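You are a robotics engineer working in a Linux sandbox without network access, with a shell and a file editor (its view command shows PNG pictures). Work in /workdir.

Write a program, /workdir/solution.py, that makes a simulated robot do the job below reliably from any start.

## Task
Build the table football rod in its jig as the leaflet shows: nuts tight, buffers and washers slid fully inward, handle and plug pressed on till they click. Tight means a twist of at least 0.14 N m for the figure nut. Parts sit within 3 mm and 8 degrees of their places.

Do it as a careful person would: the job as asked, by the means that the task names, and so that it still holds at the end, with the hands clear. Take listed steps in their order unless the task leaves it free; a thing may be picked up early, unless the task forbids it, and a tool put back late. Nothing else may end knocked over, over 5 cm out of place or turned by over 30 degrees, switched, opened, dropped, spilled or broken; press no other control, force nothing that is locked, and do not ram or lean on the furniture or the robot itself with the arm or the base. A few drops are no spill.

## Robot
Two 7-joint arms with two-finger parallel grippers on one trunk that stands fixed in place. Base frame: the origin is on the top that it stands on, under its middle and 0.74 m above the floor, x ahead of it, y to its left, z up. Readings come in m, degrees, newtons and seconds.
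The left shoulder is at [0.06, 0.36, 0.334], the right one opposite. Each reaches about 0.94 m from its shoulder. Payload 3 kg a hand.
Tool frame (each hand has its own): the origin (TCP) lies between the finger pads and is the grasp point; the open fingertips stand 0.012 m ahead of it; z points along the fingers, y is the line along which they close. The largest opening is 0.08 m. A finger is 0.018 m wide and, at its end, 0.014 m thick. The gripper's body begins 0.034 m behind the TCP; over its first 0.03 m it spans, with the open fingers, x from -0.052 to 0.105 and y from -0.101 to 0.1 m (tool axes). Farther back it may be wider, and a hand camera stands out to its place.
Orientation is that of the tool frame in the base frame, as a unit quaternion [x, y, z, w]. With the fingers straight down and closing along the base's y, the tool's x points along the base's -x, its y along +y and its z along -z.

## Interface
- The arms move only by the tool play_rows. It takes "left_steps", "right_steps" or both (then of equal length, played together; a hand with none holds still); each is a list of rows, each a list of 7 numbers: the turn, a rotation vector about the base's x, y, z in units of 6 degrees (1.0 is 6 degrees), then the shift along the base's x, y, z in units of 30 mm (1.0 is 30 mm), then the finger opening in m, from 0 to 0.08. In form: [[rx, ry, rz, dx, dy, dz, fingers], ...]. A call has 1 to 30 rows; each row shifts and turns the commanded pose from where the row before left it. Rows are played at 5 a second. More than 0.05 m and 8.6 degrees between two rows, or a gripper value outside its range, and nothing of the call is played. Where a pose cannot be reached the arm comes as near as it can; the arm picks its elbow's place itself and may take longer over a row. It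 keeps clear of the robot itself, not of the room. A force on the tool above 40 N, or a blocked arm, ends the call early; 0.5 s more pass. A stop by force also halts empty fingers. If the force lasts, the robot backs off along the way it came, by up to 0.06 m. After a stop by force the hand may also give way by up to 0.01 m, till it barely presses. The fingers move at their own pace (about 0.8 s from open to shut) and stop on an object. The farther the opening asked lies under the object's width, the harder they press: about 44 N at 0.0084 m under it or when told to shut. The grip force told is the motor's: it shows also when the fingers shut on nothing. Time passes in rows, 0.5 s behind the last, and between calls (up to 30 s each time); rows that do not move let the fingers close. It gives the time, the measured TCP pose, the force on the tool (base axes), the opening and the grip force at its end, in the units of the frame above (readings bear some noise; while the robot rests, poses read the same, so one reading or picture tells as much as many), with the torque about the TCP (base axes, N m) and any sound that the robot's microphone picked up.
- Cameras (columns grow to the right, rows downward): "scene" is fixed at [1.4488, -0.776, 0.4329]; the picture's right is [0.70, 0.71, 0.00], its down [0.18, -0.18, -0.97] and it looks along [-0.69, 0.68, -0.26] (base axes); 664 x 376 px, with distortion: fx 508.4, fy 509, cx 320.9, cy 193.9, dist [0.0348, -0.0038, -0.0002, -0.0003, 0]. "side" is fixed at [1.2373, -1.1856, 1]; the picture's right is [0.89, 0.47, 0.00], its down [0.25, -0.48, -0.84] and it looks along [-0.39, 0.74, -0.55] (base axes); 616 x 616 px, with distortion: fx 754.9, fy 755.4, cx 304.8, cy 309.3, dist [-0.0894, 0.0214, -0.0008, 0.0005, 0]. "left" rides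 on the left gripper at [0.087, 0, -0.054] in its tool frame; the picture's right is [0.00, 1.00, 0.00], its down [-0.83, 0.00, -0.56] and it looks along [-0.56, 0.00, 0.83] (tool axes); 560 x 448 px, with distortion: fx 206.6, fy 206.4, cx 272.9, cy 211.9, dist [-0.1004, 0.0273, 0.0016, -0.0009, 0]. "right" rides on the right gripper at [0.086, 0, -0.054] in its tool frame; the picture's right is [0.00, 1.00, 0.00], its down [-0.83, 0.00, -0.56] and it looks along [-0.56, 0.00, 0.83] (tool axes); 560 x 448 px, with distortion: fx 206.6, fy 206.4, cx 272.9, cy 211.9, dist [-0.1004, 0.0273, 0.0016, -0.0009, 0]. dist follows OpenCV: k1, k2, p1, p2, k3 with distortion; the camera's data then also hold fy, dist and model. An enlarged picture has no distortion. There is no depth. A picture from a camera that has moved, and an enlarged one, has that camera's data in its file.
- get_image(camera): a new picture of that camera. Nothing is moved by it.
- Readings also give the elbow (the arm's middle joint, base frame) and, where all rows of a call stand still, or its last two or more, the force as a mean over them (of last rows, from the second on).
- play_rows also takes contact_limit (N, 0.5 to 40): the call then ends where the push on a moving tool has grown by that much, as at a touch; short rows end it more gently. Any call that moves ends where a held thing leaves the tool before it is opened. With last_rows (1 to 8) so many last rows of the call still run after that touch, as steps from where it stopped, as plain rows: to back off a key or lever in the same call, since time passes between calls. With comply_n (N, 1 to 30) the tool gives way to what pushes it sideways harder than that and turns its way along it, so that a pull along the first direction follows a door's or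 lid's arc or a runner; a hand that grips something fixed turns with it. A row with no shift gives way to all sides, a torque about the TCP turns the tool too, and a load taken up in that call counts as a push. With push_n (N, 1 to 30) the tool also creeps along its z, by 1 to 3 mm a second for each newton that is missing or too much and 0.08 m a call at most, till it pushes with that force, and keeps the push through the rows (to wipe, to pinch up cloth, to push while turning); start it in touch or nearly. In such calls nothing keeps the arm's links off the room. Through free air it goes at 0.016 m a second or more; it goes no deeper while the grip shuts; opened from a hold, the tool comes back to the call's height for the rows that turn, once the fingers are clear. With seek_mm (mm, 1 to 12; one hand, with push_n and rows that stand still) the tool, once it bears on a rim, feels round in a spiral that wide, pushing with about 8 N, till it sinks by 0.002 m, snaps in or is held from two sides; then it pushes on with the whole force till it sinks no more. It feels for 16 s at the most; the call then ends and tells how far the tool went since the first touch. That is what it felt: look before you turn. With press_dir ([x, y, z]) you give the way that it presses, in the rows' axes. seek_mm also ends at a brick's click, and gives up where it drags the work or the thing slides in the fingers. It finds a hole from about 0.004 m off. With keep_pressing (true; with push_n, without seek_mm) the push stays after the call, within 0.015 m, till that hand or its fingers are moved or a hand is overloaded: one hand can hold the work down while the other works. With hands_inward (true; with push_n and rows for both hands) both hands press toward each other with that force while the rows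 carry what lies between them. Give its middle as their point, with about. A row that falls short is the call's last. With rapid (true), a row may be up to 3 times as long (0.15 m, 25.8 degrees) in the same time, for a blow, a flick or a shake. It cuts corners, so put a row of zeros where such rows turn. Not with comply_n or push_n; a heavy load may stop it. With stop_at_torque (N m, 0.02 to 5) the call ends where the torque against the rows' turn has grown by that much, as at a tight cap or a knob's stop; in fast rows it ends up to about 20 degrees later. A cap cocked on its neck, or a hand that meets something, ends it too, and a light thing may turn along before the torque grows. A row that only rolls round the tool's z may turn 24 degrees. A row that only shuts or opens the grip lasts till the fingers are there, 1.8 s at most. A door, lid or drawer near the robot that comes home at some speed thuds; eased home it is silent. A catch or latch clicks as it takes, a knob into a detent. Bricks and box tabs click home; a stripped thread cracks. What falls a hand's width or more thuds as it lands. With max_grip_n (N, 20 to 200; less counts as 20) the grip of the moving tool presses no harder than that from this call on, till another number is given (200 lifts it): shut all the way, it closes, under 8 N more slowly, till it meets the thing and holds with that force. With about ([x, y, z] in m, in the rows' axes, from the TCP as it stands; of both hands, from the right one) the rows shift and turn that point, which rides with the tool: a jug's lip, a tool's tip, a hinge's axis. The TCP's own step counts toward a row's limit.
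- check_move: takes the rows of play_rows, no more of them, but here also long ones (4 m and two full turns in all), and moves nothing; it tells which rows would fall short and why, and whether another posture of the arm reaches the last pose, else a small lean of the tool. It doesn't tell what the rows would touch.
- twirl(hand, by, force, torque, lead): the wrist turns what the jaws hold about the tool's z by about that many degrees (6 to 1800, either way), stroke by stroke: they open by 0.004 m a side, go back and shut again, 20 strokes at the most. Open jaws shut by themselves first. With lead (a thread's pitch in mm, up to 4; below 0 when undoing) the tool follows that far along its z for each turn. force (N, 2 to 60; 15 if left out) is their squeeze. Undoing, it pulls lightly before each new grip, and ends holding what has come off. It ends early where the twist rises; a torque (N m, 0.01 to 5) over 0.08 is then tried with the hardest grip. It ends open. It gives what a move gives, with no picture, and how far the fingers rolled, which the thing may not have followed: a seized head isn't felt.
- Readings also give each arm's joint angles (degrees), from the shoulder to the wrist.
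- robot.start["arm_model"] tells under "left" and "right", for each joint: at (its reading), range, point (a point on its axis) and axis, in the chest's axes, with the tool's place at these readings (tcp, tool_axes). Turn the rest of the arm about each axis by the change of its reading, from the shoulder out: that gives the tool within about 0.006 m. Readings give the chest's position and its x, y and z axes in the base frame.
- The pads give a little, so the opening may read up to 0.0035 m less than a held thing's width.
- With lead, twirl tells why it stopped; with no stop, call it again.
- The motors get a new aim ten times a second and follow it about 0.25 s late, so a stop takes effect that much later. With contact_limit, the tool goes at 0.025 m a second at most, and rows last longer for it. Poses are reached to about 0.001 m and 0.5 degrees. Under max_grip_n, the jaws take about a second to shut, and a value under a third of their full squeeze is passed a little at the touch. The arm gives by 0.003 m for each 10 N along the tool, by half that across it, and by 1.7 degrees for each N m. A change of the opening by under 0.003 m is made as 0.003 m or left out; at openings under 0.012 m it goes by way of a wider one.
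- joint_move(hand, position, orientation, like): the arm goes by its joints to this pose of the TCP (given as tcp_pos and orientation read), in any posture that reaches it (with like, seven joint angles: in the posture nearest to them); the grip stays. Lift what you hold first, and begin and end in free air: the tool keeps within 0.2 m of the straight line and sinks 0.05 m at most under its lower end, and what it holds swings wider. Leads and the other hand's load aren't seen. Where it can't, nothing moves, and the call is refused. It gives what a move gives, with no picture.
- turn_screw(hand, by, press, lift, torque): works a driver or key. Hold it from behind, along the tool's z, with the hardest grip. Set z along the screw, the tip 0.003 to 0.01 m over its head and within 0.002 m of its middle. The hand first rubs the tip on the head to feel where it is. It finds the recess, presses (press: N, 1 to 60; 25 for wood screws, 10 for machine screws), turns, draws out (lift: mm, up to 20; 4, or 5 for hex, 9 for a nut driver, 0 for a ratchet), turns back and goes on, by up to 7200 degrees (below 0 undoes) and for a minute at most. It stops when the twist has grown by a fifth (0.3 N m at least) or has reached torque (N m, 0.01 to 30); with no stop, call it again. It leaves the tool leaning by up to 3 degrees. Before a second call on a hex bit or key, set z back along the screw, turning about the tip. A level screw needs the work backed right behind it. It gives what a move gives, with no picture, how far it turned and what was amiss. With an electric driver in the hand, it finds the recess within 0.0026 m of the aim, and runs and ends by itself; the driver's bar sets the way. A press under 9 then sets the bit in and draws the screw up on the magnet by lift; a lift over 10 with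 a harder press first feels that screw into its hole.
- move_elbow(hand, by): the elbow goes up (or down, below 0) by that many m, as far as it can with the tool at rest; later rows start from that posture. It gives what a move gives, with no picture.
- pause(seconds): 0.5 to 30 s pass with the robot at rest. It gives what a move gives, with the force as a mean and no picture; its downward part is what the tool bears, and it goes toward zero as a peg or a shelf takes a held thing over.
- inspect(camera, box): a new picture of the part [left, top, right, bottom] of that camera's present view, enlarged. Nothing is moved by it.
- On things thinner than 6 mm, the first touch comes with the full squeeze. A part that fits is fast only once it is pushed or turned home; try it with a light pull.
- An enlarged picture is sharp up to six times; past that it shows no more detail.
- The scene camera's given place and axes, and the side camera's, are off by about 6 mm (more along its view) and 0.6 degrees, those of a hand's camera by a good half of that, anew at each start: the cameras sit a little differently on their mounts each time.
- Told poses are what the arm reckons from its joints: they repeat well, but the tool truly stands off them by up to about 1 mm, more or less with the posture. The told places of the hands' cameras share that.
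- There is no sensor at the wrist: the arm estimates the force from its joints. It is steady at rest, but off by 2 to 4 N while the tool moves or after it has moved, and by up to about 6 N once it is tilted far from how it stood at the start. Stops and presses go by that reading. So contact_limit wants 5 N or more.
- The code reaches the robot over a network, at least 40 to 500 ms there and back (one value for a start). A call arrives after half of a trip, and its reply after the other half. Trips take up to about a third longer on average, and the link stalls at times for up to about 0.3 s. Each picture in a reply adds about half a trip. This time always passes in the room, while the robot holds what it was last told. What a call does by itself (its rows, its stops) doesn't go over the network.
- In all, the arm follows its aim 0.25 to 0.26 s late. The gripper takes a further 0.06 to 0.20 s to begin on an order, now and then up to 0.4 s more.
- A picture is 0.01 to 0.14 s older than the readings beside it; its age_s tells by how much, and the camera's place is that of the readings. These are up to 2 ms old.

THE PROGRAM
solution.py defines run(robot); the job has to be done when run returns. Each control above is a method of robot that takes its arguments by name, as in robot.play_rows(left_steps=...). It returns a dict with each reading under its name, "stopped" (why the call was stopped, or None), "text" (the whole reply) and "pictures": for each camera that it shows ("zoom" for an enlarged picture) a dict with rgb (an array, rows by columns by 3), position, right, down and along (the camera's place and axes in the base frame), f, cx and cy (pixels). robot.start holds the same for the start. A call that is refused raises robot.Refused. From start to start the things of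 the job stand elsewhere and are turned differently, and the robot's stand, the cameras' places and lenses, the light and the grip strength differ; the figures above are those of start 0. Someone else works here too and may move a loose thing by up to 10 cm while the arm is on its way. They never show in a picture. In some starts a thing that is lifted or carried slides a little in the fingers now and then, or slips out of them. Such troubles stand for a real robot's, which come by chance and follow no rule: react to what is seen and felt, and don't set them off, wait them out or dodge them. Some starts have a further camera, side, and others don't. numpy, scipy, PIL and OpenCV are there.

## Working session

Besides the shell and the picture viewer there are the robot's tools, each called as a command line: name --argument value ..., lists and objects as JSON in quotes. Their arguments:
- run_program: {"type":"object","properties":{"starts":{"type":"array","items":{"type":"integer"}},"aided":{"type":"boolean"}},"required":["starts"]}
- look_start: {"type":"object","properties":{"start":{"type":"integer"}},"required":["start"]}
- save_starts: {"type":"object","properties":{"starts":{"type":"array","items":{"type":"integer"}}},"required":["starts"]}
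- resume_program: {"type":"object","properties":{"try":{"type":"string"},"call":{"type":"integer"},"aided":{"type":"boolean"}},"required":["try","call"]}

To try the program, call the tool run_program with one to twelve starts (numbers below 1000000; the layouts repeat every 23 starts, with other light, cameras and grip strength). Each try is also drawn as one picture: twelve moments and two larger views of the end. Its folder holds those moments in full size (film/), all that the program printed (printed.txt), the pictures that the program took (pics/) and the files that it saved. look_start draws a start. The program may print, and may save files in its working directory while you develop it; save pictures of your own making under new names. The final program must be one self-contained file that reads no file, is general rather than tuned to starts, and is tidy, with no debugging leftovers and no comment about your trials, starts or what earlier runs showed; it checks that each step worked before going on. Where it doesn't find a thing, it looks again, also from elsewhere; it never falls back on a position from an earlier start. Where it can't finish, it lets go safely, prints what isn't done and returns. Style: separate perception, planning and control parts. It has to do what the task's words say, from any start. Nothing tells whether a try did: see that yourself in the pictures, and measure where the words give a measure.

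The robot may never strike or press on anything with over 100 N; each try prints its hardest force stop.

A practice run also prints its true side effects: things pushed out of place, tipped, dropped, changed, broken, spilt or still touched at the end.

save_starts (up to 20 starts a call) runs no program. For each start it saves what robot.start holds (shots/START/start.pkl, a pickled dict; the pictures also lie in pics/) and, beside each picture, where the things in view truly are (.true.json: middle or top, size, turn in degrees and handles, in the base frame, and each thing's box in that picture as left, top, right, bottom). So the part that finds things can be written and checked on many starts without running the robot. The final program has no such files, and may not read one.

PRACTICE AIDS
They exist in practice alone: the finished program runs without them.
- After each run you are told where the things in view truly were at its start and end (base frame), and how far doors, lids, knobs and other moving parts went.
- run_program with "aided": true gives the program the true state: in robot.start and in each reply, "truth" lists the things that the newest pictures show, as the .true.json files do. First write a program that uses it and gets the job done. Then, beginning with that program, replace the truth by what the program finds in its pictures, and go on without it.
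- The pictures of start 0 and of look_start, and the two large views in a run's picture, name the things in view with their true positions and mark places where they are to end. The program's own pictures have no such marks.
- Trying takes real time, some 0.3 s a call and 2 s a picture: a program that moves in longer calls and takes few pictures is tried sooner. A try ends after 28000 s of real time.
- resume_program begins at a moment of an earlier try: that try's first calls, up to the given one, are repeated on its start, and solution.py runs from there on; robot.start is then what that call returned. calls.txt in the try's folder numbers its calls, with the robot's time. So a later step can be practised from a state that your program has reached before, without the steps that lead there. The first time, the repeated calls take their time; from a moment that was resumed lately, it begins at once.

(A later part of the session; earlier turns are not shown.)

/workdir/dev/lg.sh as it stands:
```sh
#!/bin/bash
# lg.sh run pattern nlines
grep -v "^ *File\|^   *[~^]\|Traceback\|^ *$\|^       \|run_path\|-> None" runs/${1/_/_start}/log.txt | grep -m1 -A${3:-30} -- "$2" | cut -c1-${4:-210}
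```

run_program --starts '[145,146,147,148,149,150,151,152,153,154,155,156]' --aided true

```text
start 145: the program ran to its end; ended at 1744 s after 832 calls; force stops 0; side effects: none; picture: runs/047_start145/film.png
truly, at the start (base frame, m): figure back middle [0.62, -0.225, 0.028], turned 90.0 degrees; figure front middle [0.45, 0.374, 0.016], turned -176.0 degrees; figure back middle [0.62, -0.155, 0.028], turned 90.0 degrees; figure front middle [0.658, 0.184, 0.016], turned 71.0 degrees; figure back middle [0.62, -0.085, 0.028], turned 90.0 degrees; figure front middle [0.659, 0.283, 0.016], turned 133.0 degrees; football rod middle [0.361, 0.065, 0.035], turned 180.0 degrees; rod buffer middle [0.651, -0.315, 0.022], turned 180.0 degrees; rod washer middle [0.578, -0.315, 0.022], turned 0.0 degrees; rod buffer middle [0.581, 0.445, 0.022], turned 180.0 degrees; rod washer middle [0.578, 0.375, 0.022], turned 0.0 degrees; figure nut middle [0.66, 0.01, 0.014], turned 90.0 degrees; figure nut middle [0.66, 0.06, 0.014], turned 90.0 degrees; figure nut middle [0.66, 0.11, 0.014], turned 90.0 degrees; rod handle middle [0.651, 0.43, 0.025], turned 180.0 degrees; handle plug middle [0.596, 0.081, 0.022], turned -124.0 degrees
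truly, at the end (base frame, m): figure back middle [0.473, 0.145, 0.06], turned 90.0 degrees; figure front middle [0.473, 0.145, 0.062], turned 90.0 degrees; figure back middle [0.473, -0.005, 0.06], turned 90.0 degrees; figure front middle [0.472, -0.155, 0.062], turned 89.0 degrees; figure back middle [0.472, -0.155, 0.06], turned 89.0 degrees; figure front middle [0.472, -0.006, 0.062], turned 90.0 degrees; football rod middle [0.455, 0.05, 0.055], turned 0.0 degrees; rod buffer middle [0.651, -0.315, 0.022], turned 180.0 degrees; rod washer middle [0.579, -0.315, 0.022], turned 0.0 degrees; rod buffer middle [0.581, 0.445, 0.022], turned 180.0 degrees; rod washer middle [0.579, 0.375, 0.022], turned 0.0 degrees; figure nut middle [0.455, -0.155, 0.074], turned 154.0 degrees; figure nut middle [0.455, -0.005, 0.074], turned 39.0 degrees; figure nut middle [0.66, 0.11, 0.014], turned 90.0 degrees; rod handle middle [0.651, 0.43, 0.025], turned 180.0 degrees; handle plug middle [0.596, 0.081, 0.022], turned -147.0 degrees
== finding the jig (call 0 t 0.0 v0 fit0)
figure back 1: DROP at [ 532. -155.  111.]
figure back 2: DROP at [547. -73. 111.]
figure back 3: DROP at [378. 145. 111.]
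figure back 3: the fingers missed the figure back
figure back 3: the fingers met something on the way to the figure back
figure front 1: DROP at [ 532. -156.  111.]
figure front 3: DROP at [398. 279. 111.]
nut 1: DROP at [501. -58. 111.]
nut 2: DROP at [474. -70. 111.]
nut 2: the nut is not where it was expected
The rod is built.

start 146: the program ran to its end; ended at 4149 s after 894 calls; force stops 0; side effects: none; picture: runs/047_start146/film.png
truly, at the start (base frame, m): figure back middle [0.62, -0.225, 0.028], turned 90.0 degrees; figure front middle [0.62, 0.165, 0.016], turned 90.0 degrees; figure back middle [0.62, -0.155, 0.028], turned 90.0 degrees; figure front middle [0.627, 0.236, 0.016], turned -79.0 degrees; figure back middle [0.62, -0.085, 0.028], turned 90.0 degrees; figure front middle [0.46, 0.222, 0.016], turned 104.0 degrees; football rod middle [0.361, 0.065, 0.035], turned 180.0 degrees; rod buffer middle [0.651, -0.315, 0.022], turned 180.0 degrees; rod washer middle [0.578, -0.315, 0.022], turned 0.0 degrees; rod buffer middle [0.581, 0.445, 0.022], turned 180.0 degrees; rod washer middle [0.578, 0.375, 0.022], turned 0.0 degrees; figure nut middle [0.66, 0.01, 0.014], turned 90.0 degrees; figure nut middle [0.66, 0.06, 0.014], turned 90.0 degrees; figure nut middle [0.66, 0.11, 0.014], turned 90.0 degrees; rod handle middle [0.651, 0.43, 0.025], turned 180.0 degrees; handle plug middle [0.596, 0.081, 0.022], turned -124.0 degrees
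truly, at the end (base frame, m): figure back middle [0.473, -0.156, 0.06], turned 89.0 degrees; figure front middle [0.473, -0.155, 0.062], turned 89.0 degrees; figure back middle [0.473, -0.005, 0.06], turned 90.0 degrees; figure front middle [0.473, -0.006, 0.062], turned 90.0 degrees; figure back middle [0.473, 0.144, 0.06], turned 90.0 degrees; figure front middle [0.473, 0.144, 0.062], turned 90.0 degrees; football rod middle [0.455, 0.049, 0.055], turned 0.0 degrees; rod buffer middle [0.651, -0.315, 0.022], turned -180.0 degrees; rod washer middle [0.579, -0.315, 0.022], turned 0.0 degrees; rod buffer middle [0.58, 0.445, 0.022], turned -180.0 degrees; rod washer middle [0.579, 0.375, 0.022], turned 0.0 degrees; figure nut middle [0.456, -0.155, 0.074], turned 72.0 degrees; figure nut middle [0.66, 0.06, 0.014], turned 90.0 degrees; figure nut middle [0.66, 0.11, 0.014], turned 90.0 degrees; rod handle middle [0.65, 0.43, 0.025], turned 180.0 degrees; handle plug middle [0.596, 0.081, 0.022], turned -158.0 degrees
== finding the jig (call 0 t 0.0 v0 fit0)
figure back 1: DROP at [ 534. -155.  110.]
figure back 2: DROP at [535.  -5. 110.]
figure back 3: the figure front is not where it was expected
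figure front 1: DROP at [ 527. -155.  109.]
nut 1: DROP at [455. -76. 110.]
nut 1: no nut can be gripped
tightening nut 1: the nut does not get tight
tightening nut 1: the nut does not get tight
tightening nut 1: the nut does not get tight
tightening nut 1: the nut does not get tight
tightening nut 1: the nut does not get tight
tightening nut 1: the nut does not get tight
Not done: tightening nut 1, nut 2, tightening nut 2

start 147: the program ran to its end; ended at 1394 s after 583 calls; force stops 0; side effects: none; picture: runs/047_start147/film.png
truly, at the start (base frame, m): figure back middle [0.62, -0.225, 0.028], turned 90.0 degrees; figure front middle [0.62, 0.165, 0.016], turned 90.0 degrees; figure back middle [0.62, -0.155, 0.028], turned 90.0 degrees; figure front middle [0.429, 0.396, 0.016], turned -94.0 degrees; figure back middle [0.62, -0.085, 0.028], turned 90.0 degrees; figure front middle [0.499, 0.308, 0.016], turned -128.0 degrees; football rod middle [0.361, 0.065, 0.035], turned 180.0 degrees; rod buffer middle [0.651, -0.315, 0.022], turned 180.0 degrees; rod washer middle [0.578, -0.315, 0.022], turned 0.0 degrees; rod buffer middle [0.581, 0.445, 0.022], turned 180.0 degrees; rod washer middle [0.578, 0.375, 0.022], turned 0.0 degrees; figure nut middle [0.66, 0.01, 0.014], turned 90.0 degrees; figure nut middle [0.66, 0.06, 0.014], turned 90.0 degrees; figure nut middle [0.66, 0.11, 0.014], turned 90.0 degrees; rod handle middle [0.651, 0.43, 0.025], turned 180.0 degrees; handle plug middle [0.596, 0.081, 0.022], turned -124.0 degrees
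truly, at the end (base frame, m): figure back middle [0.472, -0.155, 0.06], turned 90.0 degrees; figure front middle [0.472, -0.156, 0.062], turned 90.0 degrees; figure back middle [0.473, 0.145, 0.06], turned 90.0 degrees; figure front middle [0.473, 0.145, 0.062], turned 90.0 degrees; figure back middle [0.473, -0.006, 0.06], turned 89.0 degrees; figure front middle [0.472, -0.006, 0.062], turned 89.0 degrees; football rod middle [0.455, 0.049, 0.055], turned 180.0 degrees; rod buffer middle [0.651, -0.315, 0.022], turned -180.0 degrees; rod washer middle [0.579, -0.315, 0.022], turned 0.0 degrees; rod buffer middle [0.581, 0.445, 0.022], turned -180.0 degrees; rod washer middle [0.579, 0.375, 0.022], turned 0.0 degrees; figure nut middle [0.455, -0.155, 0.074], turned 59.0 degrees; figure nut middle [0.455, -0.005, 0.074], turned 84.0 degrees; figure nut middle [0.66, 0.11, 0.014], turned 90.0 degrees; rod handle middle [0.651, 0.43, 0.025], turned 180.0 degrees; handle plug middle [0.596, 0.081, 0.022], turned -153.0 degrees
== finding the jig (call 0 t 0.0 v0 fit0)
figure back 2: DROP at [536.  -4. 111.]
figure back 3: DROP at [534. 145. 111.]
figure front 1: DROP at [ 535. -155.  112.]
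figure front 2: DROP at [536. 111. 111.]
figure front 3: DROP at [408. 302. 111.]
nut 2: DROP at [455. -84. 111.]
The rod is built.

start 148: the program ran to its end; ended at 1050 s after 634 calls; force stops 0; side effects: none; picture: runs/047_start148/film.png
truly, at the start (base frame, m): figure back middle [0.62, -0.225, 0.028], turned 90.0 degrees; figure front middle [0.556, 0.34, 0.016], turned -88.0 degrees; figure back middle [0.62, -0.155, 0.028], turned 90.0 degrees; figure front middle [0.657, 0.294, 0.016], turned 6.0 degrees; figure back middle [0.62, -0.085, 0.028], turned 90.0 degrees; figure front middle [0.452, 0.248, 0.016], turned -59.0 degrees; football rod middle [0.361, 0.065, 0.035], turned 180.0 degrees; rod buffer middle [0.651, -0.315, 0.022], turned 180.0 degrees; rod washer middle [0.578, -0.315, 0.022], turned 0.0 degrees; rod buffer middle [0.581, 0.445, 0.022], turned 180.0 degrees; rod washer middle [0.578, 0.375, 0.022], turned 0.0 degrees; figure nut middle [0.66, 0.01, 0.014], turned 90.0 degrees; figure nut middle [0.66, 0.06, 0.014], turned 90.0 degrees; figure nut middle [0.66, 0.11, 0.014], turned 90.0 degrees; rod handle middle [0.651, 0.43, 0.025], turned 180.0 degrees; handle plug middle [0.596, 0.081, 0.022], turned -124.0 degrees
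truly, at the end (base frame, m): figure back middle [0.473, -0.155, 0.06], turned 90.0 degrees; figure front middle [0.473, -0.005, 0.062], turned 90.0 degrees; figure back middle [0.473, -0.005, 0.06], turned 90.0 degrees; figure front middle [0.473, 0.145, 0.062], turned 90.0 degrees; figure back middle [0.472, 0.145, 0.06], turned 90.0 degrees; figure front middle [0.473, -0.155, 0.062], turned 90.0 degrees; football rod middle [0.456, 0.05, 0.055], turned -180.0 degrees; rod buffer middle [0.651, -0.315, 0.022], turned 180.0 degrees; rod washer middle [0.578, -0.315, 0.022], turned 0.0 degrees; rod buffer middle [0.581, 0.445, 0.022], turned 180.0 degrees; rod washer middle [0.578, 0.375, 0.022], turned 0.0 degrees; figure nut middle [0.484, -0.066, 0.026], turned 107.0 degrees; figure nut middle [0.66, 0.06, 0.014], turned 90.0 degrees; figure nut middle [0.66, 0.11, 0.014], turned 90.0 degrees; rod handle middle [0.651, 0.43, 0.025], turned 180.0 degrees; handle plug middle [0.596, 0.081, 0.022], turned -128.0 degrees
== finding the jig (call 0 t 0.0 v0 fit0)
figure back 2: DROP at [531.  -5. 111.]
figure back 3: DROP at [535. 145. 112.]
figure front 1: DROP at [ 535. -155.  112.]
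figure front 2: DROP at [553.  41. 111.]
figure front 3: DROP at [407. 153. 111.]
nut 1: DROP at [456. -78. 111.]
nut 1: no nut can be gripped
nut 1: no nut can be gripped
nut 1: no nut can be gripped
nut 1: no nut can be gripped
nut 1: no nut can be gripped
Not done: nut 1, tightening nut 1, nut 2, tightening nut 2

start 149: the program ran to its end; ended at 1266 s after 457 calls; force stops 0; side effects: none; picture: runs/047_start149/film.png
truly, at the start (base frame, m): figure back middle [0.619, -0.225, 0.028], turned 90.0 degrees; figure front middle [0.532, 0.327, 0.016], turned -87.0 degrees; figure back middle [0.619, -0.155, 0.028], turned 90.0 degrees; figure front middle [0.562, 0.228, 0.016], turned -97.0 degrees; figure back middle [0.619, -0.085, 0.028], turned 90.0 degrees; figure front middle [0.4, 0.293, 0.016], turned 15.0 degrees; football rod middle [0.361, 0.065, 0.035], turned 180.0 degrees; rod buffer middle [0.651, -0.315, 0.022], turned 180.0 degrees; rod washer middle [0.578, -0.315, 0.022], turned 0.0 degrees; rod buffer middle [0.581, 0.445, 0.022], turned 180.0 degrees; rod washer middle [0.579, 0.375, 0.022], turned 0.0 degrees; figure nut middle [0.66, 0.01, 0.014], turned 90.0 degrees; figure nut middle [0.66, 0.06, 0.014], turned 90.0 degrees; figure nut middle [0.66, 0.11, 0.014], turned 90.0 degrees; rod handle middle [0.651, 0.43, 0.025], turned 180.0 degrees; handle plug middle [0.596, 0.081, 0.022], turned -124.0 degrees
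truly, at the end (base frame, m): figure back middle [0.472, -0.155, 0.06], turned 90.0 degrees; figure front middle [0.472, -0.005, 0.062], turned 89.0 degrees; figure back middle [0.472, -0.006, 0.06], turned 89.0 degrees; figure front middle [0.472, -0.155, 0.062], turned 90.0 degrees; figure back middle [0.473, 0.144, 0.06], turned 90.0 degrees; figure front middle [0.473, 0.145, 0.062], turned 90.0 degrees; football rod middle [0.455, 0.05, 0.055], turned 180.0 degrees; rod buffer middle [0.651, -0.315, 0.022], turned 180.0 degrees; rod washer middle [0.578, -0.315, 0.022], turned 0.0 degrees; rod buffer middle [0.581, 0.445, 0.022], turned 180.0 degrees; rod washer middle [0.579, 0.375, 0.022], turned 0.0 degrees; figure nut middle [0.455, -0.155, 0.074], turned 125.0 degrees; figure nut middle [0.455, -0.005, 0.074], turned 24.0 degrees; figure nut middle [0.66, 0.11, 0.014], turned 90.0 degrees; rod handle middle [0.651, 0.43, 0.025], turned 180.0 degrees; handle plug middle [0.596, 0.081, 0.022], turned -145.0 degrees
== finding the jig (call 0 t 0.0 v0 fit0)
figure back 3: the figure front is not where it was expected
figure front 1: DROP at [481.  36. 111.]
nut 1: DROP at [454. -79. 111.]
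nut 2: DROP at [548. -20. 111.]
The rod is built.

start 150: the program ran to its end; ended at 602 s after 342 calls; force stops 0; side effects: none; picture: runs/047_start150/film.png
truly, at the start (base frame, m): figure back middle [0.62, -0.225, 0.028], turned 90.0 degrees; figure front middle [0.516, 0.321, 0.016], turned 160.0 degrees; figure back middle [0.62, -0.155, 0.028], turned 90.0 degrees; figure front middle [0.441, 0.333, 0.016], turned -167.0 degrees; figure back middle [0.62, -0.085, 0.028], turned 90.0 degrees; figure front middle [0.653, 0.286, 0.016], turned -83.0 degrees; football rod middle [0.361, 0.065, 0.035], turned 180.0 degrees; rod buffer middle [0.651, -0.315, 0.022], turned 180.0 degrees; rod washer middle [0.578, -0.315, 0.022], turned 0.0 degrees; rod buffer middle [0.581, 0.445, 0.022], turned 180.0 degrees; rod washer middle [0.578, 0.375, 0.022], turned 0.0 degrees; figure nut middle [0.66, 0.01, 0.014], turned 90.0 degrees; figure nut middle [0.66, 0.06, 0.014], turned 90.0 degrees; figure nut middle [0.66, 0.11, 0.014], turned 90.0 degrees; rod handle middle [0.651, 0.43, 0.025], turned 180.0 degrees; handle plug middle [0.596, 0.081, 0.022], turned -124.0 degrees
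truly, at the end (base frame, m): figure back middle [0.473, -0.155, 0.06], turned 90.0 degrees; figure front middle [0.516, 0.321, 0.016], turned 160.0 degrees; figure back middle [0.597, -0.143, 0.02], turned -90.0 degrees; figure front middle [0.441, 0.333, 0.016], turned -167.0 degrees; figure back middle [0.62, -0.085, 0.028], turned 90.0 degrees; figure front middle [0.653, 0.286, 0.016], turned -82.0 degrees; football rod middle [0.361, 0.065, 0.035], turned 180.0 degrees; rod buffer middle [0.651, -0.315, 0.022], turned 180.0 degrees; rod washer middle [0.578, -0.315, 0.022], turned 0.0 degrees; rod buffer middle [0.581, 0.445, 0.022], turned 180.0 degrees; rod washer middle [0.578, 0.375, 0.022], turned 0.0 degrees; figure nut middle [0.66, 0.01, 0.014], turned 90.0 degrees; figure nut middle [0.66, 0.06, 0.014], turned 90.0 degrees; figure nut middle [0.66, 0.11, 0.014], turned 90.0 degrees; rod handle middle [0.651, 0.43, 0.025], turned 180.0 degrees; handle plug middle [0.596, 0.081, 0.022], turned -125.0 degrees
== finding the jig (call 0 t 0.0 v0 fit0)
figure back 1: DROP at [ 529. -155.  112.]
figure back 2: DROP at [550. -48. 111.]
figure back 2: the fingers met something on the way to the figure back
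figure back 2: the fingers met something on the way to the figure back
figure back 2: the fingers met something on the way to the figure back
figure back 2: the fingers met something on the way to the figure back
figure back 2: the fingers met something on the way to the figure back
Not done: figure back 2, figure back 3, rod, figure front 1, figure front 2, figure front 3, nut 1, tightening nut 1, nut 2, tight

start 151: the program ran to its end; ended at 1101 s after 437 calls; force stops 0; side effects: none; picture: runs/047_start151/film.png
truly, at the start (base frame, m): figure back middle [0.62, -0.225, 0.028], turned 90.0 degrees; figure front middle [0.431, 0.352, 0.016], turned -37.0 degrees; figure back middle [0.62, -0.155, 0.028], turned 90.0 degrees; figure front middle [0.615, 0.188, 0.016], turned 7.0 degrees; figure back middle [0.62, -0.085, 0.028], turned 90.0 degrees; figure front middle [0.62, 0.295, 0.016], turned 90.0 degrees; football rod middle [0.361, 0.065, 0.035], turned 180.0 degrees; rod buffer middle [0.651, -0.315, 0.022], turned 180.0 degrees; rod washer middle [0.578, -0.315, 0.022], turned 0.0 degrees; rod buffer middle [0.581, 0.445, 0.022], turned 180.0 degrees; rod washer middle [0.578, 0.375, 0.022], turned 0.0 degrees; figure nut middle [0.66, 0.01, 0.014], turned 90.0 degrees; figure nut middle [0.66, 0.06, 0.014], turned 90.0 degrees; figure nut middle [0.66, 0.11, 0.014], turned 90.0 degrees; rod handle middle [0.651, 0.43, 0.025], turned 180.0 degrees; handle plug middle [0.596, 0.081, 0.022], turned -124.0 degrees
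truly, at the end (base frame, m): figure back middle [0.473, -0.155, 0.06], turned 90.0 degrees; figure front middle [0.472, 0.144, 0.062], turned 90.0 degrees; figure back middle [0.472, 0.144, 0.06], turned 90.0 degrees; figure front middle [0.473, -0.155, 0.062], turned 89.0 degrees; figure back middle [0.472, -0.005, 0.06], turned 91.0 degrees; figure front middle [0.472, -0.005, 0.062], turned 91.0 degrees; football rod middle [0.455, 0.05, 0.055], turned -180.0 degrees; rod buffer middle [0.651, -0.315, 0.022], turned -180.0 degrees; rod washer middle [0.578, -0.315, 0.022], turned 0.0 degrees; rod buffer middle [0.581, 0.445, 0.022], turned -180.0 degrees; rod washer middle [0.578, 0.375, 0.022], turned 0.0 degrees; figure nut middle [0.455, -0.155, 0.074], turned 13.0 degrees; figure nut middle [0.455, -0.005, 0.074], turned 65.0 degrees; figure nut middle [0.66, 0.11, 0.014], turned 90.0 degrees; rod handle middle [0.651, 0.43, 0.025], turned 180.0 degrees; handle plug middle [0.595, 0.081, 0.022], turned -151.0 degrees
== finding the jig (call 0 t 0.0 v0 fit0)
figure back 2: DROP at [530.  -5. 111.]
figure front 2: DROP at [574. 134. 111.]
nut 1: DROP at [523. -50. 111.]
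The rod is built.

start 152: the program ran to its end; ended at 2472 s after 822 calls; force stops 0; side effects: none; picture: runs/047_start152/film.png
truly, at the start (base frame, m): figure back middle [0.62, -0.225, 0.028], turned 90.0 degrees; figure front middle [0.419, 0.321, 0.016], turned 84.0 degrees; figure back middle [0.62, -0.155, 0.028], turned 90.0 degrees; figure front middle [0.484, 0.239, 0.016], turned -83.0 degrees; figure back middle [0.62, -0.085, 0.028], turned 90.0 degrees; figure front middle [0.613, 0.267, 0.016], turned 159.0 degrees; football rod middle [0.361, 0.065, 0.035], turned 180.0 degrees; rod buffer middle [0.651, -0.315, 0.022], turned 180.0 degrees; rod washer middle [0.578, -0.315, 0.022], turned 0.0 degrees; rod buffer middle [0.581, 0.445, 0.022], turned 180.0 degrees; rod washer middle [0.578, 0.375, 0.022], turned 0.0 degrees; figure nut middle [0.66, 0.01, 0.014], turned 90.0 degrees; figure nut middle [0.66, 0.06, 0.014], turned 90.0 degrees; figure nut middle [0.66, 0.11, 0.014], turned 90.0 degrees; rod handle middle [0.651, 0.43, 0.025], turned 180.0 degrees; handle plug middle [0.596, 0.081, 0.022], turned -124.0 degrees
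truly, at the end (base frame, m): figure back middle [0.472, -0.156, 0.06], turned 90.0 degrees; figure front middle [0.473, 0.146, 0.062], turned 90.0 degrees; figure back middle [0.472, -0.005, 0.06], turned 90.0 degrees; figure front middle [0.473, -0.005, 0.062], turned 90.0 degrees; figure back middle [0.472, 0.145, 0.06], turned 90.0 degrees; figure front middle [0.472, -0.155, 0.062], turned 90.0 degrees; football rod middle [0.455, 0.05, 0.055], turned 180.0 degrees; rod buffer middle [0.651, -0.315, 0.022], turned 180.0 degrees; rod washer middle [0.579, -0.315, 0.022], turned 0.0 degrees; rod buffer middle [0.581, 0.445, 0.022], turned 180.0 degrees; rod washer middle [0.579, 0.375, 0.022], turned 0.0 degrees; figure nut middle [0.455, -0.156, 0.074], turned 170.0 degrees; figure nut middle [0.66, 0.06, 0.014], turned 90.0 degrees; figure nut middle [0.66, 0.11, 0.014], turned 90.0 degrees; rod handle middle [0.651, 0.43, 0.025], turned 180.0 degrees; handle plug middle [0.596, 0.074, 0.021], turned 102.0 degrees
== finding the jig (call 0 t 0.0 v0 fit0)
figure back 1: DROP at [ 530. -155.  110.]
figure back 2: DROP at [530.  -5. 111.]
figure back 3: DROP at [536. 122. 111.]
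nut 1: DROP at [455. -80. 111.]
nut 1: a move was stopped: stopped in row 11 (right hand): the held thing left the tool; the commanded pose is now the measured on
tightening nut 1: the nut does not get tight
tightening nut 1: the nut does not get tight
tightening nut 1: the nut does not get tight
tightening nut 1: the nut does not get tight
tightening nut 1: the nut does not get tight
tightening nut 1: the nut does not get tight
Not done: tightening nut 1, nut 2, tightening nut 2

start 153: the program ran to its end; ended at 1411 s after 589 calls; force stops 0; side effects: none; picture: runs/047_start153/film.png
truly, at the start (base frame, m): figure back middle [0.619, -0.225, 0.028], turned 90.0 degrees; figure front middle [0.486, 0.347, 0.016], turned -145.0 degrees; figure back middle [0.619, -0.155, 0.028], turned 90.0 degrees; figure front middle [0.449, 0.241, 0.016], turned 73.0 degrees; figure back middle [0.619, -0.085, 0.028], turned 90.0 degrees; figure front middle [0.62, 0.295, 0.016], turned 90.0 degrees; football rod middle [0.361, 0.065, 0.035], turned 180.0 degrees; rod buffer middle [0.651, -0.315, 0.022], turned 180.0 degrees; rod washer middle [0.578, -0.315, 0.022], turned 0.0 degrees; rod buffer middle [0.581, 0.445, 0.022], turned 180.0 degrees; rod washer middle [0.579, 0.375, 0.022], turned 0.0 degrees; figure nut middle [0.66, 0.01, 0.014], turned 90.0 degrees; figure nut middle [0.66, 0.06, 0.014], turned 90.0 degrees; figure nut middle [0.66, 0.11, 0.014], turned 90.0 degrees; rod handle middle [0.651, 0.43, 0.025], turned 180.0 degrees; handle plug middle [0.596, 0.081, 0.022], turned -124.0 degrees
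truly, at the end (base frame, m): figure back middle [0.472, -0.155, 0.06], turned 90.0 degrees; figure front middle [0.472, -0.006, 0.062], turned 89.0 degrees; figure back middle [0.472, -0.006, 0.06], turned 89.0 degrees; figure front middle [0.473, 0.145, 0.062], turned 90.0 degrees; figure back middle [0.472, 0.145, 0.06], turned 90.0 degrees; figure front middle [0.472, -0.155, 0.062], turned 90.0 degrees; football rod middle [0.455, 0.05, 0.055], turned 180.0 degrees; rod buffer middle [0.651, -0.315, 0.022], turned 180.0 degrees; rod washer middle [0.578, -0.315, 0.022], turned 0.0 degrees; rod buffer middle [0.581, 0.445, 0.022], turned 180.0 degrees; rod washer middle [0.579, 0.375, 0.022], turned 0.0 degrees; figure nut middle [0.454, -0.155, 0.074], turned 60.0 degrees; figure nut middle [0.455, -0.005, 0.074], turned 109.0 degrees; figure nut middle [0.66, 0.11, 0.014], turned 90.0 degrees; rod handle middle [0.651, 0.43, 0.025], turned 180.0 degrees; handle plug middle [0.614, 0.047, 0.022], turned -5.0 degrees
== finding the jig (call 0 t 0.0 v0 fit0)
figure back 1: the figure back is not where it was expected
figure back 2: DROP at [528.  -5. 111.]
figure back 3: DROP at [561.  53. 110.]
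figure front 1: DROP at [543.  42. 110.]
figure front 3: DROP at [533. 144. 111.]
nut 2: DROP at [548. -18. 110.]
The rod is built.

start 154: the program ran to its end; ended at 1544 s after 611 calls; force stops 0; side effects: none; picture: runs/047_start154/film.png
truly, at the start (base frame, m): figure back middle [0.619, -0.225, 0.028], turned 90.0 degrees; figure front middle [0.62, 0.165, 0.016], turned 90.0 degrees; figure back middle [0.619, -0.155, 0.028], turned 90.0 degrees; figure front middle [0.585, 0.26, 0.016], turned 63.0 degrees; figure back middle [0.619, -0.085, 0.028], turned 90.0 degrees; figure front middle [0.465, 0.273, 0.016], turned -33.0 degrees; football rod middle [0.361, 0.065, 0.035], turned 180.0 degrees; rod buffer middle [0.651, -0.315, 0.022], turned 180.0 degrees; rod washer middle [0.578, -0.315, 0.022], turned 0.0 degrees; rod buffer middle [0.581, 0.445, 0.022], turned 180.0 degrees; rod washer middle [0.579, 0.375, 0.022], turned 0.0 degrees; figure nut middle [0.66, 0.01, 0.014], turned 90.0 degrees; figure nut middle [0.66, 0.06, 0.014], turned 90.0 degrees; figure nut middle [0.66, 0.11, 0.014], turned 90.0 degrees; rod handle middle [0.651, 0.43, 0.025], turned 180.0 degrees; handle plug middle [0.596, 0.081, 0.022], turned -124.0 degrees
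truly, at the end (base frame, m): figure back middle [0.472, -0.155, 0.06], turned 90.0 degrees; figure front middle [0.472, -0.155, 0.062], turned 89.0 degrees; figure back middle [0.472, -0.006, 0.06], turned 89.0 degrees; figure front middle [0.472, -0.005, 0.062], turned 89.0 degrees; figure back middle [0.472, 0.144, 0.06], turned 89.0 degrees; figure front middle [0.473, 0.144, 0.062], turned 89.0 degrees; football rod middle [0.455, 0.05, 0.055], turned 0.0 degrees; rod buffer middle [0.651, -0.315, 0.022], turned 180.0 degrees; rod washer middle [0.578, -0.315, 0.022], turned 0.0 degrees; rod buffer middle [0.581, 0.445, 0.022], turned 180.0 degrees; rod washer middle [0.579, 0.375, 0.022], turned 0.0 degrees; figure nut middle [0.455, -0.155, 0.074], turned 65.0 degrees; figure nut middle [0.455, -0.005, 0.074], turned 66.0 degrees; figure nut middle [0.66, 0.11, 0.014], turned 90.0 degrees; rod handle middle [0.651, 0.43, 0.025], turned 180.0 degrees; handle plug middle [0.596, 0.081, 0.022], turned -144.0 degrees
== finding the jig (call 0 t 0.0 v0 fit0)
figure front 1: DROP at [ 534. -155.  111.]
figure front 2: DROP at [534.  -5. 111.]
figure front 3: the figure front is not where it was expected
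figure front 3: DROP at [535. 145. 111.]
nut 1: DROP at [477. -70. 111.]
The rod is built.

start 155: the program ran to its end; ended at 3988 s after 1496 calls; force stops 0; side effects: none; picture: runs/047_start155/film.png
truly, at the start (base frame, m): figure back middle [0.62, -0.225, 0.028], turned 90.0 degrees; figure front middle [0.524, 0.368, 0.016], turned -1.0 degrees; figure back middle [0.62, -0.155, 0.028], turned 90.0 degrees; figure front middle [0.642, 0.202, 0.016], turned 120.0 degrees; figure back middle [0.62, -0.085, 0.028], turned 90.0 degrees; figure front middle [0.641, 0.302, 0.016], turned -74.0 degrees; football rod middle [0.361, 0.065, 0.035], turned 180.0 degrees; rod buffer middle [0.651, -0.315, 0.022], turned 180.0 degrees; rod washer middle [0.578, -0.315, 0.022], turned 0.0 degrees; rod buffer middle [0.581, 0.445, 0.022], turned 180.0 degrees; rod washer middle [0.578, 0.375, 0.022], turned 0.0 degrees; figure nut middle [0.66, 0.01, 0.014], turned 90.0 degrees; figure nut middle [0.66, 0.06, 0.014], turned 90.0 degrees; figure nut middle [0.66, 0.11, 0.014], turned 90.0 degrees; rod handle middle [0.651, 0.43, 0.025], turned 180.0 degrees; handle plug middle [0.596, 0.081, 0.022], turned -124.0 degrees
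truly, at the end (base frame, m): figure back middle [0.473, -0.155, 0.06], turned 89.0 degrees; figure front middle [0.474, 0.145, 0.062], turned 90.0 degrees; figure back middle [0.473, -0.005, 0.06], turned 90.0 degrees; figure front middle [0.473, -0.156, 0.062], turned 89.0 degrees; figure back middle [0.473, 0.145, 0.06], turned 90.0 degrees; figure front middle [0.473, -0.005, 0.062], turned 90.0 degrees; football rod middle [0.456, 0.05, 0.055], turned 180.0 degrees; rod buffer middle [0.651, -0.315, 0.022], turned 180.0 degrees; rod washer middle [0.578, -0.315, 0.022], turned 0.0 degrees; rod buffer middle [0.581, 0.445, 0.022], turned 180.0 degrees; rod washer middle [0.578, 0.375, 0.022], turned 0.0 degrees; figure nut middle [0.461, -0.08, 0.026], turned 78.0 degrees; figure nut middle [0.455, -0.155, 0.074], turned 63.0 degrees; figure nut middle [0.488, -0.053, 0.026], turned 53.0 degrees; rod handle middle [0.651, 0.43, 0.025], turned 180.0 degrees; handle plug middle [0.596, 0.081, 0.022], turned -143.0 degrees
== finding the jig (call 0 t 0.0 v0 fit0)
figure back 3: DROP at [548.  99. 111.]
figure front 1: DROP at [436. -75. 111.]
figure front 3: DROP at [540. 264. 111.]
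nut 1: DROP at [455. -80. 112.]
nut 2: DROP at [455. -84. 111.]
nut 2: no nut can be gripped
nut 2: no nut was found
nut 2: no nut can be gripped
nut 2: no nut can be gripped
nut 2: no nut can be gripped
Not done: nut 2, tightening nut 2

start 156: the program ran to its end; ended at 1542 s after 763 calls; force stops 0; side effects: none; picture: runs/047_start156/film.png
truly, at the start (base frame, m): figure back middle [0.619, -0.225, 0.028], turned 90.0 degrees; figure front middle [0.444, 0.278, 0.016], turned -112.0 degrees; figure back middle [0.619, -0.155, 0.028], turned 90.0 degrees; figure front middle [0.469, 0.387, 0.016], turned 103.0 degrees; figure back middle [0.619, -0.085, 0.028], turned 90.0 degrees; figure front middle [0.613, 0.223, 0.016], turned 175.0 degrees; football rod middle [0.361, 0.065, 0.035], turned 180.0 degrees; rod buffer middle [0.651, -0.315, 0.022], turned 180.0 degrees; rod washer middle [0.578, -0.315, 0.022], turned 0.0 degrees; rod buffer middle [0.581, 0.445, 0.022], turned 180.0 degrees; rod washer middle [0.579, 0.375, 0.022], turned 0.0 degrees; figure nut middle [0.66, 0.01, 0.014], turned 90.0 degrees; figure nut middle [0.66, 0.06, 0.014], turned 90.0 degrees; figure nut middle [0.66, 0.11, 0.014], turned 90.0 degrees; rod handle middle [0.651, 0.43, 0.025], turned 180.0 degrees; handle plug middle [0.596, 0.081, 0.022], turned -124.0 degrees
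truly, at the end (base frame, m): figure back middle [0.473, -0.155, 0.06], turned 90.0 degrees; figure front middle [0.473, -0.005, 0.062], turned 90.0 degrees; figure back middle [0.473, -0.005, 0.06], turned 90.0 degrees; figure front middle [0.473, 0.145, 0.062], turned 90.0 degrees; figure back middle [0.473, 0.145, 0.06], turned 90.0 degrees; figure front middle [0.473, -0.156, 0.062], turned 91.0 degrees; football rod middle [0.455, 0.049, 0.055], turned -180.0 degrees; rod buffer middle [0.651, -0.315, 0.022], turned 180.0 degrees; rod washer middle [0.578, -0.315, 0.022], turned 0.0 degrees; rod buffer middle [0.581, 0.445, 0.022], turned 180.0 degrees; rod washer middle [0.579, 0.375, 0.022], turned 0.0 degrees; figure nut middle [0.455, -0.155, 0.074], turned 69.0 degrees; figure nut middle [0.482, -0.062, 0.026], turned 89.0 degrees; figure nut middle [0.66, 0.11, 0.014], turned 90.0 degrees; rod handle middle [0.651, 0.43, 0.025], turned 180.0 degrees; handle plug middle [0.596, 0.081, 0.022], turned -133.0 degrees
== finding the jig (call 0 t 0.0 v0 fit0)
figure back 2: DROP at [475.  -5. 111.]
figure back 3: the figure front is not where it was expected
figure back 3: DROP at [532. 145. 111.]
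figure front 1: DROP at [430. -72. 111.]
nut 1: DROP at [478. -68. 111.]
nut 1: the nut is not where it was expected
nut 2: DROP at [455. -82. 112.]
nut 2: no nut can be gripped
nut 2: no nut can be gripped
nut 2: no nut can be gripped
nut 2: no nut can be gripped
nut 2: no nut can be gripped
Not done: nut 2, tightening nut 2
```

```bash
cd /workdir && for r in 047_146 047_152; do dev/lg.sh $r "nut 1: DROP" 60 220 | sed 's/  */ /g' | grep -v "candidate\|^jig" | head -42; echo; done
```

```text
nut 1: DROP at [455. -76. 110.]
 closer nut [455.14 -75.8 33.19 0. -0.16 -0.08] -> [429.02 -74.99 23.17 24.95 10.64 3.57] share 0.58 6.6s v219 fit170
 handle 651.6,428.4,-0; plug 596.4,79.5,0 t3; nut 660.8,109.2,0; buffer 582.3,443.5,-0; washer 579.5,373.7,-0; buffer 651.8,-314.4,0; nut 660.6,62.1,2; washer 579.0,-314.6,0; nut 429.0,-75.0,1 t27
nut 1: no nut can be gripped
 closer nut [455.14 -75.8 33.19 0. -0.16 -0.08] -> [430.28 -77.34 20.69 -2.45 0.51 92.62] share 0.89 6.4s v246 fit190
 handle 651.7,427.9,-0; plug 596.1,79.4,0; nut 660.4,109.0,-0; buffer 582.5,443.2,-0; washer 579.7,373.6,-0; buffer 651.6,-314.1,0; nut 660.2,62.7,4; washer 578.7,-314.4,0; nut 430.3,-77.3,93
 confirm nut [431. -77.41 20.68 -2.44 0.51 94.54] True share 0.68 fit191
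 feel right at [429.2 -77.8 36. ] short [ 0.14 0.33 -0.38] F [ 0.8 -1.4 2.2] 
 took nut (0, 0, 5) slant (0, -22) tool [ 428.5 -72.55 50.62 -179.44 24.44 -175.23] lean 24 held [ 4.67 0.06 14.28 -158. 0. 90. ] gap 18.9
 load [368.61 -24.17 48.19 2.36 -0.33 90.19] held [ 4.05 0.07 14.33 -155.62 0.45 90.2 ] gap 18.9 F [-0.2 -0.6 0.7] share 0.82 fit192
 feel right at [365.6 -23.8 24. ] short [ 0.18 -0.14 -0.59] F [ 0.6 -1. 2.4] 
 confirm nut [368.73 -24.07 8.23 -0.02 -0.01 77.72] True share 0.81 fit193
 laid down at [368. -24. 8.19 0. 0. 90. ]
 closer nut [368.73 -24.07 8.23 -0.02 -0.01 77.72] -> [366.74 -23.78 8.26 -0.02 -0.01 78.41] share 0.93 6.8s v252 fit195
 confirm nut [367.5 -23.6 8.26 -0.03 -0.01 87.42] False share 0.93 fit195
 not taken
 confirm nut [367.88 -23.36 8.27 -0.02 -0.01 65.62] False share 0.58 fit196
 not taken
 confirm nut [365.85 -23.81 8.29 -0.01 -0.01 75.37] False share 0.63 fit197
 not taken
 confirm nut [367.57 -23.6 8.33 -0.02 -0.02 77.66] True share 0.77 fit198
 feel right at [367.7 -23.5 22.5] short [-0.13 -0.1 0.33] F [-0.3 -1.3 0.2] 
 took nut (0, 0, 5) slant (0, 0) tool [ 367.6 -23.59 37.81 -180. 0.02 -147.34] lean 0 held [ 0. 0. 14.5 180. -0. 135. ] gap 19.6
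 measure figure [ 455.05 -154.82 54.52 -0. -0.04 -0.08] d [ 0.18 0.34 0.33 -0. -0.04 0.05] share 1.00 fit199
 feel right at [ 455.4 -154.8 99.1] short [-0.35 -0.02 -0.08] F [ 0.8 0.6 -0.7] 
 load [ 455.38 -155. 85.28 -0.7 -0.84 135.09] held [ 0.23 0.02 13.82 179.41 0.72 135. ] gap 19.6 F [ 0.8 0.6 -0.7] share 0.20 fit205
 feel right at [ 454.9 -154.6 87.7] short [ 0.14 0.24 -0.06] F [ 0.2 -1. 0.9] 
 load [ 454.97 -155.43 74.14 0.03 0.3 135.16] held [ 0.6 0. 13.57 179.57 0.62 135. ] gap 19.6 F [ 0.2 -1. 0.9] share 0.20 fit211
== tightening nut 1 (call 586 t 1063.9 v258 fit211)
 measure nut [ 454.94 -155.5 69.04 0.16 0.01 0.02] d [ 0.07 -0.33 -3.15 0.16 0.01 0.02] share 0.72 fit212
 [589 twirl t=1107.4] fingers rolled: 620.0 | strokes: 5
 measure nut [ 455.01 -155.28 68.95 0.13 0.02 0. ] d [ 0.07 0.22 -0.09 -0.04 0.01 -0.02] share 0.67 fit213
 [592 twirl t=1149.4] fingers rolled: 582.0 | strokes: 5
 measure nut [ 453.78 -156.09 69.11 -0.01 -0.19 0.01] d [-1.23 -0.82 0.16 -0.13 -0.21 0.01] share 0.90 fit214
 [595 twirl t=1200.5] fingers rolled: 654.0 | strokes: 5
 measure nut [ 454.26 -155.53 69.28 -0.13 0.14 0.01] d [ 0.48 0.56 0.17 -0.12 0.33 -0. ] share 0.89 fit215
 [598 twirl t=1254.0] fingers rolled: 729.0 | strokes: 6
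 measure nut [ 453.66 -155.07 68.93 -0.07 -0.03 0.01] d [-0.6 0.46 -0.35 0.05 -0.17 0.01] share 0.88 fit216
 [601 twirl t=1296.1] fingers rolled: 570.0 | strokes: 5
 measure nut [ 453.61 -154.93 69.01 -0.08 -0.01 0. ] d [-0.05 0.14 0.09 -0.01 0.02 -0.01] share 0.63 fit217
 [604 twirl t=1337.9] fingers rolled: 610.0 | strokes: 5
 measure nut [ 454.08 -155.64 69.27 0.07 0.1 0.05] d [ 0.47 -0.72 0.26 0.15 0.11 0.04] share 0.93 fit218

nut 1: DROP at [455. -80. 111.]
 closer nut [454.8 -79.96 33.58 0.16 0. 0. ] -> [433.08 -79.96 20.53 -2.42 -0.63 45.74] share 0.75 6.6s v185 fit142
 handle 651.4,430.2,-0; nut 660.2,109.7,-1; buffer 581.7,445.3,-0; washer 579.1,375.2,-1; plug 595.0,78.4,2 t90; buffer 650.9,-315.3,-180; washer 578.1,-315.2,-180; nut 660.1,59.6,1; nut 433.1,-80.0,46
 confirm nut [433.34 -80.05 20.51 -2.4 -0.63 46.85] True share 0.69 fit143
 feel right at [431.5 -79.7 36.1] short [ 0.22 -0.23 0.31] F [-2.1 0.7 0.7] 
 took nut (0, 0, 5) slant (0, -22) tool [ 427.88 -76.68 51.37 -178.62 24.14 -177.61] lean 24 held [ 5.03 0.17 15.17 -164.06 -15.36 132.84] gap 20.1
 load [368.54 -72.43 48.2 1.96 0.84 44.92] held [ 4.48 0.14 15.01 -162.2 -16.19 132.58] gap 20.1 F [0.3 2.6 1.1] share 0.92 fit144
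 feel right at [366.1 -71.9 24.4] short [-0.08 -0.06 -0.29] F [-1.4 1.4 0.7] 
 confirm nut [367.52 -72.17 8.58 0.01 0.01 44.82] True share 0.97 fit145
 laid down at [368. -72. 8.58 0. 0. 45. ]
 confirm nut [367.64 -72.18 8.6 0. 0.01 44.09] True share 0.96 fit146
 feel right at [368. -71.9 23.1] short [-0.36 -0.28 0. ] F [-1.1 1.1 0.9] 
 took nut (0, 0, 5) slant (0, 0) tool [ 367.61 -72.13 38.15 -180. -0.01 179.09] lean 0 held [ 0. 0. 14.5 180. -0. 135. ] gap 20.1
 [465 play_rows t=833.1] stopped in row 11 (right hand): the held thing left the tool; the commanded pose is now the measured one
nut 1: a move was stopped: stopped in row 11 (right hand): the held thing left the tool; the commanded pose is now the measured one
 closer nut [399.57 -81.55 19.08 90. 0. 82.5 ] -> [407.16 -76.59 20.24 -0.84 -1.18 10.64] share 0.91 6.3s v205 fit159
 handle 651.2,430.2,-0; nut 660.2,109.8,-1; buffer 581.5,445.1,-0; washer 578.9,375.1,-0; plug 594.9,78.5,1 t90; buffer 650.9,-315.1,-180; washer 578.2,-315.1,-180; nut 660.2,60.0,1; nut 407.2,-76.6,11
 confirm nut [407.36 -76.24 20.26 -0.82 -1.18 8.24] True share 0.87 fit160
 feel right at [407.4 -76.2 34.7] short [-0.36 0.13 0.06] F [-2.7 1.4 1.5] 
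 took nut (0, 0, 5) slant (0, 0) tool [ 407.03 -76.06 49.79 -178.59 0.25 -126.77] lean 1 held [ 0. 0. 14.5 -180. -0. -135. ] gap 20.1
 measure figure [ 455.57 -154.88 54.39 0. -0. 0.13] d [ 0.94 0.14 -0.19 0. -0. 0.17] share 0.98 fit161
 feel right at [ 455.9 -154.8 98.8] short [-0.33 -0.08 0.09] F [-0.1 1.4 1.8] 
 load [ 455.82 -155.03 84.97 0.48 -0.43 44.84] held [ 0.23 0.08 13.83 -179.52 0.43 -135. ] gap 20.1 F [-0.1 1.4 1.8] share 0.24 fit167
 feel right at [ 455.6 -154.7 87.8] short [ 0.04 0.21 -0.29] F [0.1 2.1 1.1] 
 load [ 455.64 -155.83 74.63 -0.39 -0.52 44.84] held [ 0.97 -0.06 13.18 -179.93 1.09 -135. ] gap 20.1 F [0.1 2.1 1.1] share 0.16 fit173
== tightening nut 1 (call 510 t 902.2 v209 fit173)
 measure nut [ 454.96 -155.31 68.78 0.18 0.01 -0.01] d [ 0.34 -0.28 -3.8 0.18 0.01 -0.01] share 0.79 fit174
 [513 twirl t=923.7] fingers rolled: 331.0 | strokes: 3
 measure nut [ 455.59 -155.18 68.65 0.09 0.08 0.01] d [ 0.63 0.13 -0.13 -0.09 0.07 0.02] share 0.87 fit175
 [516 twirl t=952.3] fingers rolled: 274.0 | strokes: 3
 measure nut [ 455.21 -155.16 68.59 0.06 0.02 0.04] d [-0.39 0.02 -0.07 -0.03 -0.06 0.03] share 0.88 fit176
 [519 twirl t=973.3] fingers rolled: 245.0 | strokes: 3
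 measure nut [ 455.41 -154.96 68.39 0.04 0.01 0.05] d [ 0.2 0.2 -0.19 -0.02 -0.01 0.01] share 0.88 fit177
 [522 twirl t=992.5] fingers rolled: 240.0 | strokes: 2
 measure nut [ 455.22 -154.85 68.39 -0.01 -0.04 0.07] d [-0.19 0.12 -0. -0.04 -0.04 0.02] share 0.91 fit178
 [525 twirl t=1021.5] fingers rolled: 240.0 | strokes: 3
 measure nut [ 454.83 -155.68 68.25 0.03 -0.17 0.05] d [-0.39 -0.83 -0.14 0.04 -0.13 -0.02] share 0.83 fit179
 [528 twirl t=1041.8] fingers rolled: 240.0 | strokes: 3
 measure nut [ 455.03 -155.59 68.31 -0.02 -0.1 0.06] d [ 0.2 0.09 0.06 -0.05 0.07 0.01] share 0.91 fit180
 [531 twirl t=1061.1] fingers rolled: 240.0 | strokes: 2
 measure nut [ 455.77 -155.59 68.45 -0.11 -0.03 0.08] d [ 0.75 0. 0.14 -0.09 0.07 0.03] share 0.94 fit181
 [534 twirl t=1090.2] fingers rolled: 240.0 | strokes: 3
```

```bash
cd /workdir && wc -l src/*.py && ls runs | tail -15 && cat build.sh
```

```text
   314 src/a_model.py
   463 src/b_perception.py
   328 src/c_planning.py
   229 src/d_control.py
   645 src/e_task.py
   154 src/z_debug.py
  2133 total
046_start142
046_start143
046_start144
047_start145
047_start146
047_start147
047_start148
047_start149
047_start150
047_start151
047_start152
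047_start153
047_start154
047_start155
047_start156
#!/bin/bash
# build.sh [dev-main [checkpoint]]  : with an argument, a development build
cd /workdir
if [ -n "$1" ]; then cat src/[a-y]_*.py src/z_debug.py "$1" > solution.py; else cat src/[a-y]_*.py > solution.py; fi
if [ -n "$2" ]; then echo "STATE='$(cat $2)'" >> solution.py; fi
python3 -c "import ast;ast.parse(open('solution.py').read())"
```

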